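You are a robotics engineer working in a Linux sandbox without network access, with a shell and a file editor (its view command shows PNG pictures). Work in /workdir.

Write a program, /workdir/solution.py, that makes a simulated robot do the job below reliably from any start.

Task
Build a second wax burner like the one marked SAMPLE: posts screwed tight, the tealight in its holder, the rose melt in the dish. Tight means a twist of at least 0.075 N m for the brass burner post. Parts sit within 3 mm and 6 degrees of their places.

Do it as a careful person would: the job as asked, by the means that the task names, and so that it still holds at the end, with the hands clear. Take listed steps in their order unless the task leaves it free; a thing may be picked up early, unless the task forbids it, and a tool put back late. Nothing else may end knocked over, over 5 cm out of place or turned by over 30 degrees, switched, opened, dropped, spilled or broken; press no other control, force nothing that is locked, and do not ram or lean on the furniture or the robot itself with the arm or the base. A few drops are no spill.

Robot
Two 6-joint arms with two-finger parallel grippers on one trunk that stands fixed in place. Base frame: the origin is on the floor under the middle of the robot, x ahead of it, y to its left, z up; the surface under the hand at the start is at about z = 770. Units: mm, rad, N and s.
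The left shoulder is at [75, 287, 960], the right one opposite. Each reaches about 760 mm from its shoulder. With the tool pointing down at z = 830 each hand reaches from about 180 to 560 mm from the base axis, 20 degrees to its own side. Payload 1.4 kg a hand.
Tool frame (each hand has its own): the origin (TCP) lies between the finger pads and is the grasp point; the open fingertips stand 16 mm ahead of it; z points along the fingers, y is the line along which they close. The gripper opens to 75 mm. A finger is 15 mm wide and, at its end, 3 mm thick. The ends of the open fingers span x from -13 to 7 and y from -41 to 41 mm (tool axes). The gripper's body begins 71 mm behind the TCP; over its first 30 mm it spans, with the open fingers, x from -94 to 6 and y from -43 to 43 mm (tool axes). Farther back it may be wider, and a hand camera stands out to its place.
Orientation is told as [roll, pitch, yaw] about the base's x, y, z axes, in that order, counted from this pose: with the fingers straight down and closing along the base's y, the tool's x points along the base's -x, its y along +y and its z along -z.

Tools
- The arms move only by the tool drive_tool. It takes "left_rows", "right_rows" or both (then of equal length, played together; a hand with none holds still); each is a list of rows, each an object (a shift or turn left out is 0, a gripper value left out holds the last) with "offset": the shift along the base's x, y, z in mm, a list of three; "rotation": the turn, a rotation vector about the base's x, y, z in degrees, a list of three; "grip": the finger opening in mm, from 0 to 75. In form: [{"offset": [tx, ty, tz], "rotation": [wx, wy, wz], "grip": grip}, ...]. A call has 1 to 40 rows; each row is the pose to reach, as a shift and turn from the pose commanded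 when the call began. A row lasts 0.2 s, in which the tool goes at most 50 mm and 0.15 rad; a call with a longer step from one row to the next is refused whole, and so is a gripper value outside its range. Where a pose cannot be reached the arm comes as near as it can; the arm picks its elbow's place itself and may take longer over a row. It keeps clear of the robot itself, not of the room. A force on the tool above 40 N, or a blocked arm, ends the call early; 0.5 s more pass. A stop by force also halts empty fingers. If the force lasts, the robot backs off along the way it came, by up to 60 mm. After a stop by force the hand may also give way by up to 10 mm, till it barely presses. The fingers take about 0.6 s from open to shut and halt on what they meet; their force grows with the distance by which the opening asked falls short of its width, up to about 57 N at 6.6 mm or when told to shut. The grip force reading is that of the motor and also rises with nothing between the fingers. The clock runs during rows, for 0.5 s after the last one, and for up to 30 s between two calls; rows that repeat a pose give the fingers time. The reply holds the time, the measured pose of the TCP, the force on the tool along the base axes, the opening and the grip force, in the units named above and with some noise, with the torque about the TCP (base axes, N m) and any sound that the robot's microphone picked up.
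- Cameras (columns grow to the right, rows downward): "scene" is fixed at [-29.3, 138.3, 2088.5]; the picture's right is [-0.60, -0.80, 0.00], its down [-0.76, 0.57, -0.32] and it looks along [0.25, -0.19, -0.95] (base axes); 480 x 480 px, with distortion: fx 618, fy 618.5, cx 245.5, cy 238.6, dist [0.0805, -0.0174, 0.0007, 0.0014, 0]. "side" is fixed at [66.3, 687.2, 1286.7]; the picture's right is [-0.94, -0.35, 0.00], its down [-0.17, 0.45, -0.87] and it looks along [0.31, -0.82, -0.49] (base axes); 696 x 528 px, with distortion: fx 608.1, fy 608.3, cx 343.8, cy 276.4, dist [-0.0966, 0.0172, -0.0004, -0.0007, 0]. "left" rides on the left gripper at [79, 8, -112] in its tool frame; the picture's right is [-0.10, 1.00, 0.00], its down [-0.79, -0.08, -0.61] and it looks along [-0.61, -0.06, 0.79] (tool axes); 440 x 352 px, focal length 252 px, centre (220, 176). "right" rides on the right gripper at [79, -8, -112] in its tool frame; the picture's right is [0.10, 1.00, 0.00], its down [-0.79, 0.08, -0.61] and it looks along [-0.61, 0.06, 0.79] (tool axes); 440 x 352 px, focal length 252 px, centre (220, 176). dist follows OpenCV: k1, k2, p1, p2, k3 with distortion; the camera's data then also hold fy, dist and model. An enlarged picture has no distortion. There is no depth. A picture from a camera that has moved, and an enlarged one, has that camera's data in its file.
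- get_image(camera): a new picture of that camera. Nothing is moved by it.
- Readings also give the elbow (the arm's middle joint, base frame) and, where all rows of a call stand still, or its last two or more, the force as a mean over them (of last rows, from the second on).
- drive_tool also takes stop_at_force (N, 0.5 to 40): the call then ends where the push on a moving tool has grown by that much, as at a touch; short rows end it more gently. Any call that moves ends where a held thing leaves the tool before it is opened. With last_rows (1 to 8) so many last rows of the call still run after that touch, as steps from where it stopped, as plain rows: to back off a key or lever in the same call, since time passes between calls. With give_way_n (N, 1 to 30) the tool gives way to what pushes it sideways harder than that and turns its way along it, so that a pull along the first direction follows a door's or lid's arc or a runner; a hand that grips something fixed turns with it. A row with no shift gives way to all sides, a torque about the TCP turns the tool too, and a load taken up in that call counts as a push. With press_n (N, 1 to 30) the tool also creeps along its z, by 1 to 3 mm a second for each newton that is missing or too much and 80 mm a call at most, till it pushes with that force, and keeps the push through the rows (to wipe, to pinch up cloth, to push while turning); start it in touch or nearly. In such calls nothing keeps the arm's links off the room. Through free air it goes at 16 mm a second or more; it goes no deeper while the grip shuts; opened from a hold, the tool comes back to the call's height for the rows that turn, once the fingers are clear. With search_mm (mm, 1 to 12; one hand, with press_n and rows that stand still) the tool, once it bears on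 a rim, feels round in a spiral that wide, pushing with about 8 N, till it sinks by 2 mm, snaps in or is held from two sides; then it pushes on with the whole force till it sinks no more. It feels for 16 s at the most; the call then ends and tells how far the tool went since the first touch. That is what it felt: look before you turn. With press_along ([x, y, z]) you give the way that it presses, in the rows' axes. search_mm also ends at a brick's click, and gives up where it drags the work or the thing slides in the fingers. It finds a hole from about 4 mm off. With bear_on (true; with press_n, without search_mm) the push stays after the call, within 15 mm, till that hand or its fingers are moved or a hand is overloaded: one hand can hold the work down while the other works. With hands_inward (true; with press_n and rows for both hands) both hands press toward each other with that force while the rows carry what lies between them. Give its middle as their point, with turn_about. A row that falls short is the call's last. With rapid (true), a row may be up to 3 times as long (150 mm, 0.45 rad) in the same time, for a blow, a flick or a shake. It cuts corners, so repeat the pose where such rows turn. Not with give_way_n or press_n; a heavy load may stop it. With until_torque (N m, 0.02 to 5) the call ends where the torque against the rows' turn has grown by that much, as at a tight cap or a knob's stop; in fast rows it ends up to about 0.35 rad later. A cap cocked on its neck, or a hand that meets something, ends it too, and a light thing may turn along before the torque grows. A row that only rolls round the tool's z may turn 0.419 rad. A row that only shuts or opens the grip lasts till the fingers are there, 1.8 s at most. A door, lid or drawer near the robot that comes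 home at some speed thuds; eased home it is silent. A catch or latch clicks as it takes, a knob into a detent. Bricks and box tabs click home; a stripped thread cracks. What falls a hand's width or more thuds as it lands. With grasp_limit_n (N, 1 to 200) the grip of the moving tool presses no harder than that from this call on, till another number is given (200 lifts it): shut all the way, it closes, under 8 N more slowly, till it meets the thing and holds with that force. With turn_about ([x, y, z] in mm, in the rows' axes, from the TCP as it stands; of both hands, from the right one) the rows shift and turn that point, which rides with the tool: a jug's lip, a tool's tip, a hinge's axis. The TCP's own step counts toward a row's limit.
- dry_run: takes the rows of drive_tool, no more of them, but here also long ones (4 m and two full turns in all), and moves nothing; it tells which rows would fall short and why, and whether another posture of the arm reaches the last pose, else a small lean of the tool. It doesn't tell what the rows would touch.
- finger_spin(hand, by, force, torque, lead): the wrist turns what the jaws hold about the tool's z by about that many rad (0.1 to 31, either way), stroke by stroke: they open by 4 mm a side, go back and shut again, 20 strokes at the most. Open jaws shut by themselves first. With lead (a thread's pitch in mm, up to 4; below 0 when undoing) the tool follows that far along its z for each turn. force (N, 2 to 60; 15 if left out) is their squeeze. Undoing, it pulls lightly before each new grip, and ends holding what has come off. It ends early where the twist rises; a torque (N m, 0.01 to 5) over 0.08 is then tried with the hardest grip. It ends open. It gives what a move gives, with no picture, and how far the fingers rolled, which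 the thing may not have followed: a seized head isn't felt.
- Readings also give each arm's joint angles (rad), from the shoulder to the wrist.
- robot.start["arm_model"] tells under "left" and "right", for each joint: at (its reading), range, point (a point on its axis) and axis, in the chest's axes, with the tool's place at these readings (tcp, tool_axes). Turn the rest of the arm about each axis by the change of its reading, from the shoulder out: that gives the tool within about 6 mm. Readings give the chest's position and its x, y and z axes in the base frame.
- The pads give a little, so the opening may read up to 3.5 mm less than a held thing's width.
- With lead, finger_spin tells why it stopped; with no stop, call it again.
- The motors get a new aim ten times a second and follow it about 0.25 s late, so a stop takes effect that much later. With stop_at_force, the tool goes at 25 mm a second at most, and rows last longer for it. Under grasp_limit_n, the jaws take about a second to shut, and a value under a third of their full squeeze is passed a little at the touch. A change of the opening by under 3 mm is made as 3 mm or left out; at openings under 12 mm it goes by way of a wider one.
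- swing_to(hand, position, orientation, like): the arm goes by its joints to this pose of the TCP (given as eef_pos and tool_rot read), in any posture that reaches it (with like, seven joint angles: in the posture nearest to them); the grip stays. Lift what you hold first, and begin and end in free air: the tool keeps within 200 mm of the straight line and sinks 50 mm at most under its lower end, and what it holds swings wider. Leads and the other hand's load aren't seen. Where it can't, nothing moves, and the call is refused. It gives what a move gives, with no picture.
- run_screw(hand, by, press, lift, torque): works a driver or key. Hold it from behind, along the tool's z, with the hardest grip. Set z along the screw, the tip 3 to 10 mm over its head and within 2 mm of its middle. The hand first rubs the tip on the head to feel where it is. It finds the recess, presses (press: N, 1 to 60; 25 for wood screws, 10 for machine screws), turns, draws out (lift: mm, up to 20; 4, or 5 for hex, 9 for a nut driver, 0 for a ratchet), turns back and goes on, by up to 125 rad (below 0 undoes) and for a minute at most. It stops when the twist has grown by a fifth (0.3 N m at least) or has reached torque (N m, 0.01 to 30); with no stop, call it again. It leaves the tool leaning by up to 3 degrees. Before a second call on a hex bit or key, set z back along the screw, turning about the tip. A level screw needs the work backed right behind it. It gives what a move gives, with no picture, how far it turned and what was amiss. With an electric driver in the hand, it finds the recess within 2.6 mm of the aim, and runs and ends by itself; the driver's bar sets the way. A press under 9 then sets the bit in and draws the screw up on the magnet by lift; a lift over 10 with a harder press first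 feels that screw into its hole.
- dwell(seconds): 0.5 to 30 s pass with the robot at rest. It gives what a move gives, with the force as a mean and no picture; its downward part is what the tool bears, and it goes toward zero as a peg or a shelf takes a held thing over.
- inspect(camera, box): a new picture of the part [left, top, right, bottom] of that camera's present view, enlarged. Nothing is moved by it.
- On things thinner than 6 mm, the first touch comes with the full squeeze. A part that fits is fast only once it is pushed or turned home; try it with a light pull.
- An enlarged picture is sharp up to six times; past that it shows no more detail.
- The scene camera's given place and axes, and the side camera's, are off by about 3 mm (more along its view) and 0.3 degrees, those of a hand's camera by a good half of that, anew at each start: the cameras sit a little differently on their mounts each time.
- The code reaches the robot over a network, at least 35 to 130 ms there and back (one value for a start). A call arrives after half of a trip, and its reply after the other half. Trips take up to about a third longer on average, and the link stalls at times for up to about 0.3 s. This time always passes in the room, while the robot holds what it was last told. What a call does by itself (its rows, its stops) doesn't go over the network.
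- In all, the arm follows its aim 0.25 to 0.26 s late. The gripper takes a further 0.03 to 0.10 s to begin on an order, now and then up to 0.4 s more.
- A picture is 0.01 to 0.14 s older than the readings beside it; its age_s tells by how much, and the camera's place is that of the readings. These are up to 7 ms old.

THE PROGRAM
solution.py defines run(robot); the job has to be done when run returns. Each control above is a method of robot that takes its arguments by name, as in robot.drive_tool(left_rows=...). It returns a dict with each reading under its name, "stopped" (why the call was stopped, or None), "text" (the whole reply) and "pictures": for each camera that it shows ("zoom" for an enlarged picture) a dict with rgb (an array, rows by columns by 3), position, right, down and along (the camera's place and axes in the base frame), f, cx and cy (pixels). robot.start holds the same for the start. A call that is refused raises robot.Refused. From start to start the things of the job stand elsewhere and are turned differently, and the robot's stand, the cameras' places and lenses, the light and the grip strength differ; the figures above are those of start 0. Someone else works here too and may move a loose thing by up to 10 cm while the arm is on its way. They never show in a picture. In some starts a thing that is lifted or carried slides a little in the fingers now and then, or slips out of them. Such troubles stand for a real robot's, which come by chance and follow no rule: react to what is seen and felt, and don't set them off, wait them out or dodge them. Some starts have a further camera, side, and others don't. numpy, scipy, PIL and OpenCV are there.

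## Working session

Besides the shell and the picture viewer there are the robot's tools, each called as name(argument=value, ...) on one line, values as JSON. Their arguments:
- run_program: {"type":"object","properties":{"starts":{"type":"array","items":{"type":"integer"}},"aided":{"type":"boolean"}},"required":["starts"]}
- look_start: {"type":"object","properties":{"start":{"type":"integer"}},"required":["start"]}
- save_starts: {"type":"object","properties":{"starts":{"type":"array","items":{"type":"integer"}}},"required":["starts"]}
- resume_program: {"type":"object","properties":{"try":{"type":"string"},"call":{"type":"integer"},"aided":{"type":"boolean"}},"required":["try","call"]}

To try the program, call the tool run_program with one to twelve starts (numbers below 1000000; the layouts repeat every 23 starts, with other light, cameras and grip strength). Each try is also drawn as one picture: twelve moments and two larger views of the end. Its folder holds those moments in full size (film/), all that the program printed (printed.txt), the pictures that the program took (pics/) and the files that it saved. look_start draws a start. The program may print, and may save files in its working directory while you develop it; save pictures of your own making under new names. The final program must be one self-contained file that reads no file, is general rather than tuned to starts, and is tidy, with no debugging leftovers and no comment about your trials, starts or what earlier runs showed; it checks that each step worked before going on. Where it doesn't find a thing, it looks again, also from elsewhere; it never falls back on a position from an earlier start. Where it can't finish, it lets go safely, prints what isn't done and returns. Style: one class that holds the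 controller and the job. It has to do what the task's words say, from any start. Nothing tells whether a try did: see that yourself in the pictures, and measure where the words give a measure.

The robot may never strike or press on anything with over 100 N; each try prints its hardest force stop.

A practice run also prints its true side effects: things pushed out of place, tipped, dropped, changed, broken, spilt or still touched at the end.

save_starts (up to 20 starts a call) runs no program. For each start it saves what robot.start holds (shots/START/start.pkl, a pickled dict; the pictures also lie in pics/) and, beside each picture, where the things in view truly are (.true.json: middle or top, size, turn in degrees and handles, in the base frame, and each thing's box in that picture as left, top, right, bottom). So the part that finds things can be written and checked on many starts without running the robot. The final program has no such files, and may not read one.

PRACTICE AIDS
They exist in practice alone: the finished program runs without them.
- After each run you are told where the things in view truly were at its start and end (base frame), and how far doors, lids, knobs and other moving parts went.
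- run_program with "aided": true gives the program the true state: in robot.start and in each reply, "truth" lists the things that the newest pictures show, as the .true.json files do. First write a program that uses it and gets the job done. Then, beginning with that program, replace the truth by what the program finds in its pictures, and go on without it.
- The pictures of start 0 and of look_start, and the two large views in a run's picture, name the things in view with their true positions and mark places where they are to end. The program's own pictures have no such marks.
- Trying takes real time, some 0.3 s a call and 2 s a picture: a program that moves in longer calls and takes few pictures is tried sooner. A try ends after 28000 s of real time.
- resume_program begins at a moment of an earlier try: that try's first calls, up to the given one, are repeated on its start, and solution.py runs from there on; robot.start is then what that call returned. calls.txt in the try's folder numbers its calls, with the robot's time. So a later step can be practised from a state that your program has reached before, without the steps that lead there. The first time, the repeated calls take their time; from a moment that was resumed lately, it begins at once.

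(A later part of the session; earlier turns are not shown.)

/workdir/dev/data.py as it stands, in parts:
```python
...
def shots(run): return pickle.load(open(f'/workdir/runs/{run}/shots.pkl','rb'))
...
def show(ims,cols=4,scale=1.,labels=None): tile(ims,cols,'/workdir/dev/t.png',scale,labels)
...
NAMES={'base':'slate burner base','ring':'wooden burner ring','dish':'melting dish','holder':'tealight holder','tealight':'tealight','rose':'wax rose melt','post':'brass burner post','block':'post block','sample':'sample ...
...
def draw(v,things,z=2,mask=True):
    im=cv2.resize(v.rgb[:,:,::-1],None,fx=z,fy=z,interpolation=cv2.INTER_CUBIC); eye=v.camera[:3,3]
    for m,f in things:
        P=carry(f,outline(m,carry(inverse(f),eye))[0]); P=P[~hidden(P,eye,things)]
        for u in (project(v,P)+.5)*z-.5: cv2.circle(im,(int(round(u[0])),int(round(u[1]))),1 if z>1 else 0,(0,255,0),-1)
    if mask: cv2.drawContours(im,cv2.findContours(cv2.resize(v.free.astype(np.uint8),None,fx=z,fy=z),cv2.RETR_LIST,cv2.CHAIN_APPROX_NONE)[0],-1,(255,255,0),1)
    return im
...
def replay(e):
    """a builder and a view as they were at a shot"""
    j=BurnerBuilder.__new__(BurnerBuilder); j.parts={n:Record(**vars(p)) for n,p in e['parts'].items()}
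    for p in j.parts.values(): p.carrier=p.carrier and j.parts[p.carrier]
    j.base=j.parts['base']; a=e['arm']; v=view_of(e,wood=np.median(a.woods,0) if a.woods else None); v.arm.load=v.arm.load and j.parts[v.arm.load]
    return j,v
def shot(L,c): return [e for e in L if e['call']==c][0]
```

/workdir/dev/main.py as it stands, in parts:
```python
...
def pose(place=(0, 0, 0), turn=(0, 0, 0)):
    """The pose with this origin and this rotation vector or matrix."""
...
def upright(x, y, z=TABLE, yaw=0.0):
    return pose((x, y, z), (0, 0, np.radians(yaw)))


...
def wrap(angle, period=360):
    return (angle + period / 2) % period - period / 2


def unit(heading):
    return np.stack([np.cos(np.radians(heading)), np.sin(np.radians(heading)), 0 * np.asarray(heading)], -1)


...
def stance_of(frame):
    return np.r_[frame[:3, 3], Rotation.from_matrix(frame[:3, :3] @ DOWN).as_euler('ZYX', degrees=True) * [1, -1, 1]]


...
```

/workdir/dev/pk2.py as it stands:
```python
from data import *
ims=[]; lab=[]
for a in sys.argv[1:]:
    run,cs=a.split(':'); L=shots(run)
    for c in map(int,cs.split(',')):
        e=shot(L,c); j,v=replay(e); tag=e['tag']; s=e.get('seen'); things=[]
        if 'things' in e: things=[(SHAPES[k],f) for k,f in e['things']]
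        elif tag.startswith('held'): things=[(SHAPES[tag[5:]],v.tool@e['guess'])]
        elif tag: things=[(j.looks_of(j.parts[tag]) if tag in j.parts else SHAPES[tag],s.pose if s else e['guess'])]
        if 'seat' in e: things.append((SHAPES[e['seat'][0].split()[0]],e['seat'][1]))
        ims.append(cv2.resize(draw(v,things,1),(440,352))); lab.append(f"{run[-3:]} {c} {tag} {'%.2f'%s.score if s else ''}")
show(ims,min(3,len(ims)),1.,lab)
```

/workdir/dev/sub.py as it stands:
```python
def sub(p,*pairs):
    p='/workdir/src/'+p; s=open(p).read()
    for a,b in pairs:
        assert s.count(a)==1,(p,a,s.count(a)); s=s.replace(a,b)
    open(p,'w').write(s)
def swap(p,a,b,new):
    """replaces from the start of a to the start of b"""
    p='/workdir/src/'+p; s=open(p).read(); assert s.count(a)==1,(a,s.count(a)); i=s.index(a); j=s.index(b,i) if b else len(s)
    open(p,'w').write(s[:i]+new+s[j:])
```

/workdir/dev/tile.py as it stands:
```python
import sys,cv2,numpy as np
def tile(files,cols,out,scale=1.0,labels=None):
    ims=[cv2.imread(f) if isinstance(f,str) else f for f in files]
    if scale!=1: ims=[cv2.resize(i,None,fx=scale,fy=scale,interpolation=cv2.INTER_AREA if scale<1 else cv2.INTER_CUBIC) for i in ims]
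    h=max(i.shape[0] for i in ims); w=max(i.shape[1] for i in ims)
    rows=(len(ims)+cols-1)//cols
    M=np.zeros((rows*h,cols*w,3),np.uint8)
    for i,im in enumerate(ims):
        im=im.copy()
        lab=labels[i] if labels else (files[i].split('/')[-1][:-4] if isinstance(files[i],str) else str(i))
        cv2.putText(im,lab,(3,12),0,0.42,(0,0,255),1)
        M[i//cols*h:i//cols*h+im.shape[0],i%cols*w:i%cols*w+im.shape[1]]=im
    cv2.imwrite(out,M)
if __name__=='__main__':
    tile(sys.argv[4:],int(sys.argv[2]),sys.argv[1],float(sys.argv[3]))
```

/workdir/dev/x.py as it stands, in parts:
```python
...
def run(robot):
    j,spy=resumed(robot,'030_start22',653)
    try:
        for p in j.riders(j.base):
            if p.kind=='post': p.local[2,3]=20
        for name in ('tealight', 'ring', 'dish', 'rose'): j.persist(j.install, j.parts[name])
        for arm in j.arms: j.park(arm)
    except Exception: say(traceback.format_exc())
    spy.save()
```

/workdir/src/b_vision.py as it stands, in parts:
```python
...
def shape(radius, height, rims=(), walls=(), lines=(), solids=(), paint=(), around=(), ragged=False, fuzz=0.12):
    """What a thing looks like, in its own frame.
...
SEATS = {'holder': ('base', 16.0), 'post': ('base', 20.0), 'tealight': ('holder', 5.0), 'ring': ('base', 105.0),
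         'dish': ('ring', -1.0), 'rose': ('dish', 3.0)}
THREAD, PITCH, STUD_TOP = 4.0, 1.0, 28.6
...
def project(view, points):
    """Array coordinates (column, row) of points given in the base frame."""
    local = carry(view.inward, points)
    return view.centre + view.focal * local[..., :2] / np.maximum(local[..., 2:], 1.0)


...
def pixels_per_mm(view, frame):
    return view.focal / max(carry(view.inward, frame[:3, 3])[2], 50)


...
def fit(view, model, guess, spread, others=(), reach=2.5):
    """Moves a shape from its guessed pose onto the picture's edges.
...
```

View /workdir/runs/032_start22/film.png

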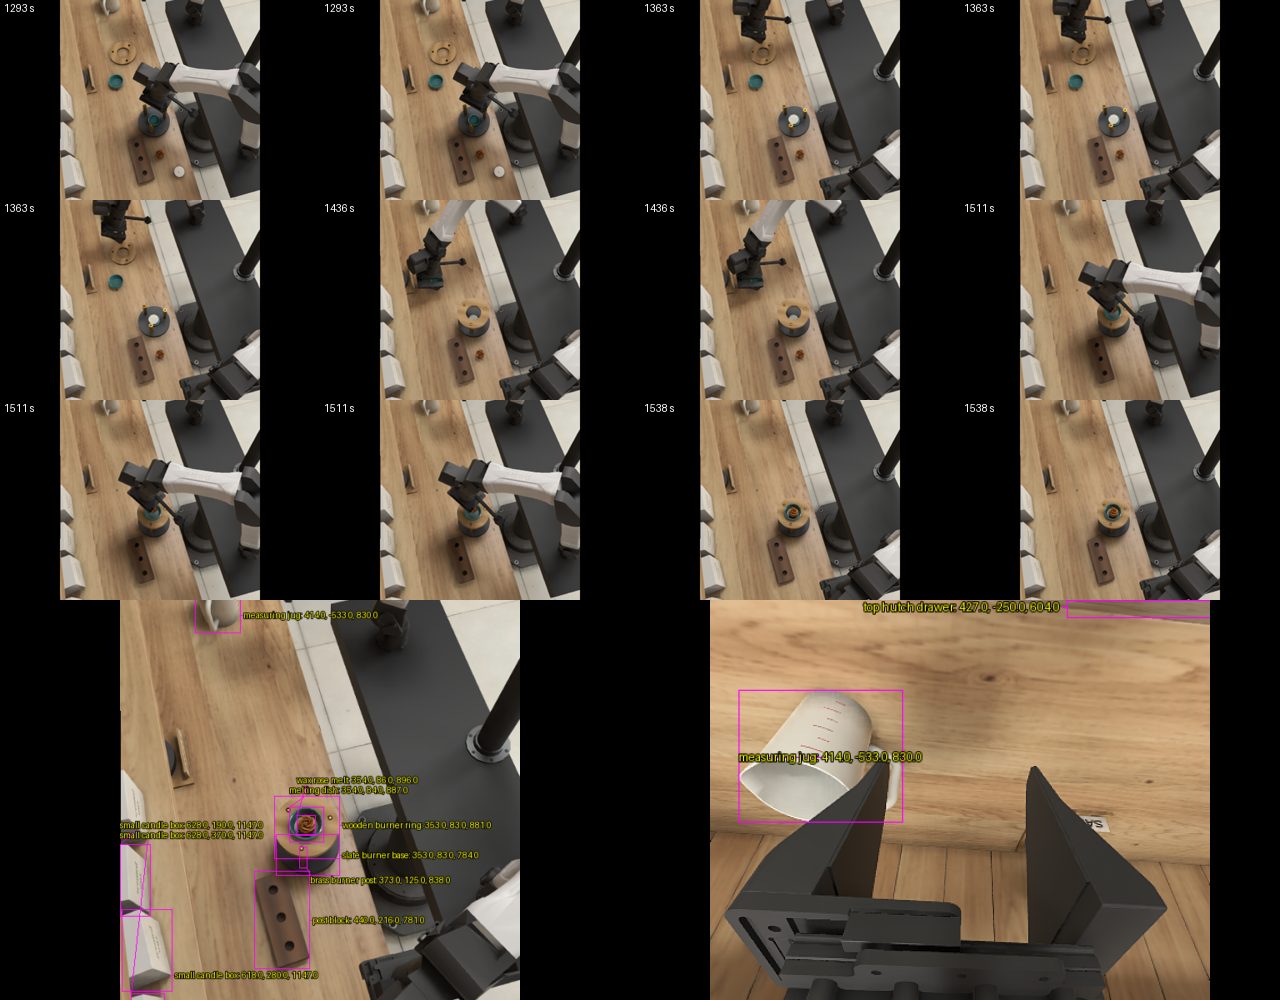

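```bash
cd /workdir/dev; python3 - <<'EOF'
from data import *
L=shots('032_start22')
for c in (128,136,144,158):
    e=shot(L,c); print(c,[{k:v for k,v in t.items() if k not in('box','name')} for t in e['truth'] if t['name'] in (NAMES['rose'],NAMES['dish'])])
EOF
python3 pk2.py 032_start22:41,130,136,144,158,124; ls ../runs/032_start22 ../runs/032_start22/film
```

```text
128 [{'centre': [354.0, 83.0, 887.0], 'size': [63.0, 61.0, 24.0], 'yaw': 150.0, 'tilt': 0, 'foot_top_z': [875.0, 899.0]}, {'centre': [364.0, 219.0, 787.0], 'size': [33.0, 32.0, 34.0], 'yaw': -137.0, 'tilt': 0, 'foot_top_z': [770.0, 804.0]}]
136 [{'centre': [354.0, 83.0, 887.0], 'size': [63.0, 61.0, 24.0], 'yaw': 150.0, 'tilt': 0, 'foot_top_z': [875.0, 899.0]}, {'centre': [365.0, 219.0, 801.0], 'size': [33.0, 32.0, 34.0], 'yaw': -137.0, 'tilt': 0, 'foot_top_z': [784.0, 818.0]}]
144 [{'centre': [354.0, 83.0, 887.0], 'size': [63.0, 61.0, 24.0], 'yaw': 150.0, 'tilt': 0, 'foot_top_z': [875.0, 899.0]}, {'centre': [353.0, 84.0, 906.0], 'size': [33.0, 32.0, 34.0], 'yaw': -173.0, 'tilt': 1, 'foot_top_z': [889.0, 923.0]}]
158 [{'centre': [354.0, 84.0, 887.0], 'size': [63.0, 61.0, 24.0], 'yaw': 150.0, 'tilt': 0, 'foot_top_z': [875.0, 899.0]}, {'centre': [354.0, 86.0, 896.0], 'size': [33.0, 32.0, 34.0], 'yaw': -173.0, 'tilt': 0, 'foot_top_z': [879.0, 913.0]}]
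../runs/032_start22:
calls.txt
film
film.png
log.txt
moves.pkl
pics
printed.txt
shots.pkl
solution.py

../runs/032_start22/film:
00_1293s.png
01_1293s.png
02_1363s.png
03_1363s.png
04_1363s.png
05_1436s.png
06_1436s.png
07_1511s.png
08_1511s.png
09_1511s.png
10_1538s.png
11_1538s.png
```

View /workdir/dev/t.png

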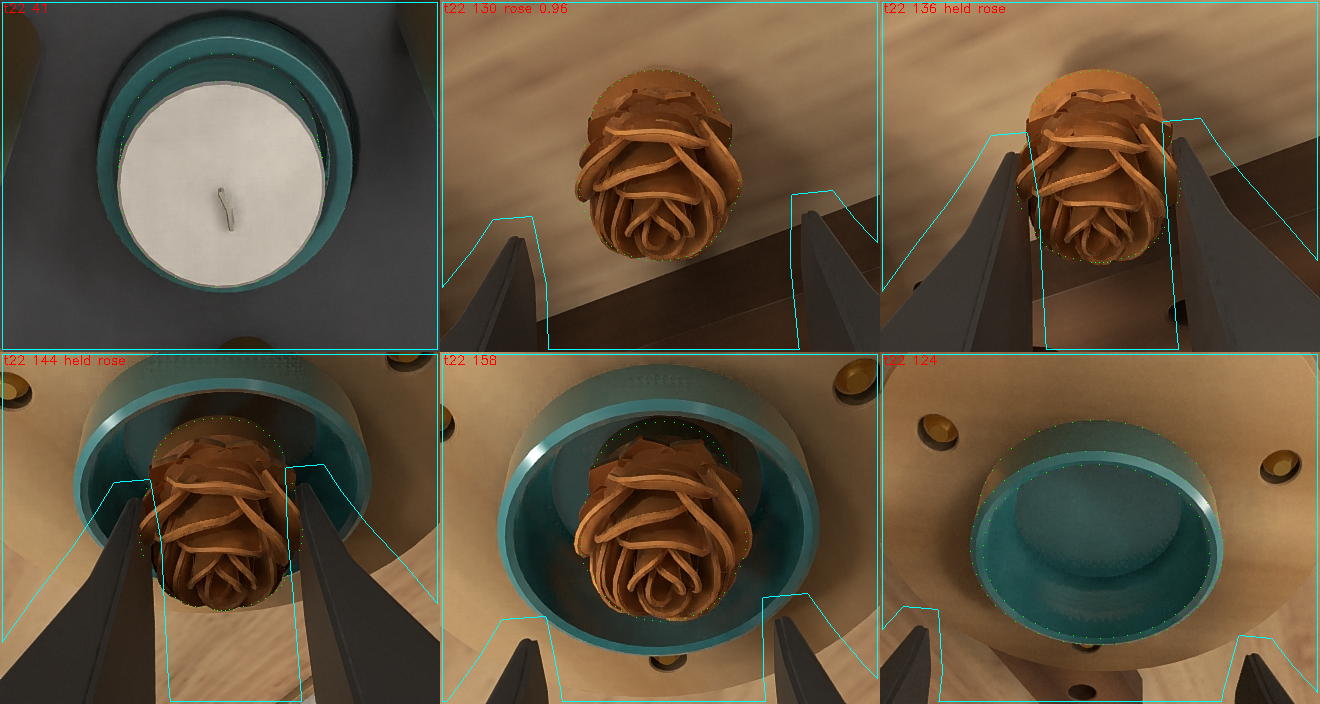

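```bash
cd /workdir/dev; python3 - <<'EOF'
from sub import *
sub('b_vision.py',("'dish': ('ring', -1.0), 'rose': ('dish', 3.0)}","'dish': ('ring', -0.4), 'rose': ('dish', 4.0)}"))
EOF
./mk job >/dev/null; cat > t1.py <<'EOF'
from data import *
V=[]
for run in ['030_start22','030_start4','030_start3','030_start6','032_start22']:
    for e in shots(run):
        if e['tag']=='rose' and e.get('seen'):
            j,v=replay(e)
            if pixels_per_mm(v,e['seen'].pose)>3: V.append((v,upright(*e['seen'].pose[:2,3]),e))
for r in (14,14.25,14.5,14.75,15):
    m=shape(r,6,rims=[(0,0,0.2,r)],walls=[(0,0,r,1,4)],solids=[(0,0,0,r,0.2,26)],fuzz=.01)
    F=[fit(v,m,P,(2,2,.01,.01,.01,.01),[],1.5) for v,P,e in V]; print(r,[ '%.2f'%f.match for f in F])
m=shape(14.5,6,rims=[(0,0,0.2,14.5)],walls=[(0,0,14.5,1,4)],solids=[(0,0,0,14.5,0.2,26)],fuzz=.01)
ims=[]
for v,P,e in V:
    f=fit(v,m,P,(2,2,.01,.01,.01,.01),[],1.5); h=stance_of(v.tool)[3]; d=(f.pose-P)[:3,3]; t=[t for t in e['truth'] if t['name']==NAMES['rose']][0]; print('%.1f %.1f'%(d@unit(h),d@unit(h+90)),f.pose[:2,3]-t['centre'][:2],wrap(t['yaw']-h).round())
    c=project(v,P[:3,3]+[0,0,15]).astype(int); s=int(28*pixels_per_mm(v,P)); im=draw(v,[(m,f.pose)],2,False); ims.append(cv2.resize(im[max(0,2*(c[1]-s)):2*(c[1]+s),max(0,2*(c[0]-s)):2*(c[0]+s)],(330,330)))
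show(ims[:8],4)
EOF
python3 t1.py
```

```text
14 ['0.54', '0.70', '0.35', '0.70', '0.64', '0.74', '0.51', '0.38']
14.25 ['0.74', '0.83', '0.42', '0.74', '0.83', '0.94', '0.46', '0.36']
14.5 ['0.92', '0.78', '0.47', '1.00', '0.91', '0.89', '0.55', '0.54']
14.75 ['0.70', '0.64', '0.46', '0.96', '0.57', '0.63', '0.72', '0.77']
15 ['0.61', '0.45', '0.67', '0.70', '0.62', '0.55', '0.77', '0.72']
0.5 -0.4 [-0.46 -0.56] -92.0
0.3 0.1 [-0.27 -1.24] -122.0
0.5 -0.2 [-0.78 -0.33] -64.0
1.1 -0.1 [-0.88  0.55] -90.0
-0.1 -0.1 [-2.69  0.77] -32.0
-0.0 -0.2 [-3.85 -0.66] -77.0
-0.4 -0.6 [-0.55 -2.17] -117.0
-0.4 -0.1 [-0.24 -1.23] -117.0
```

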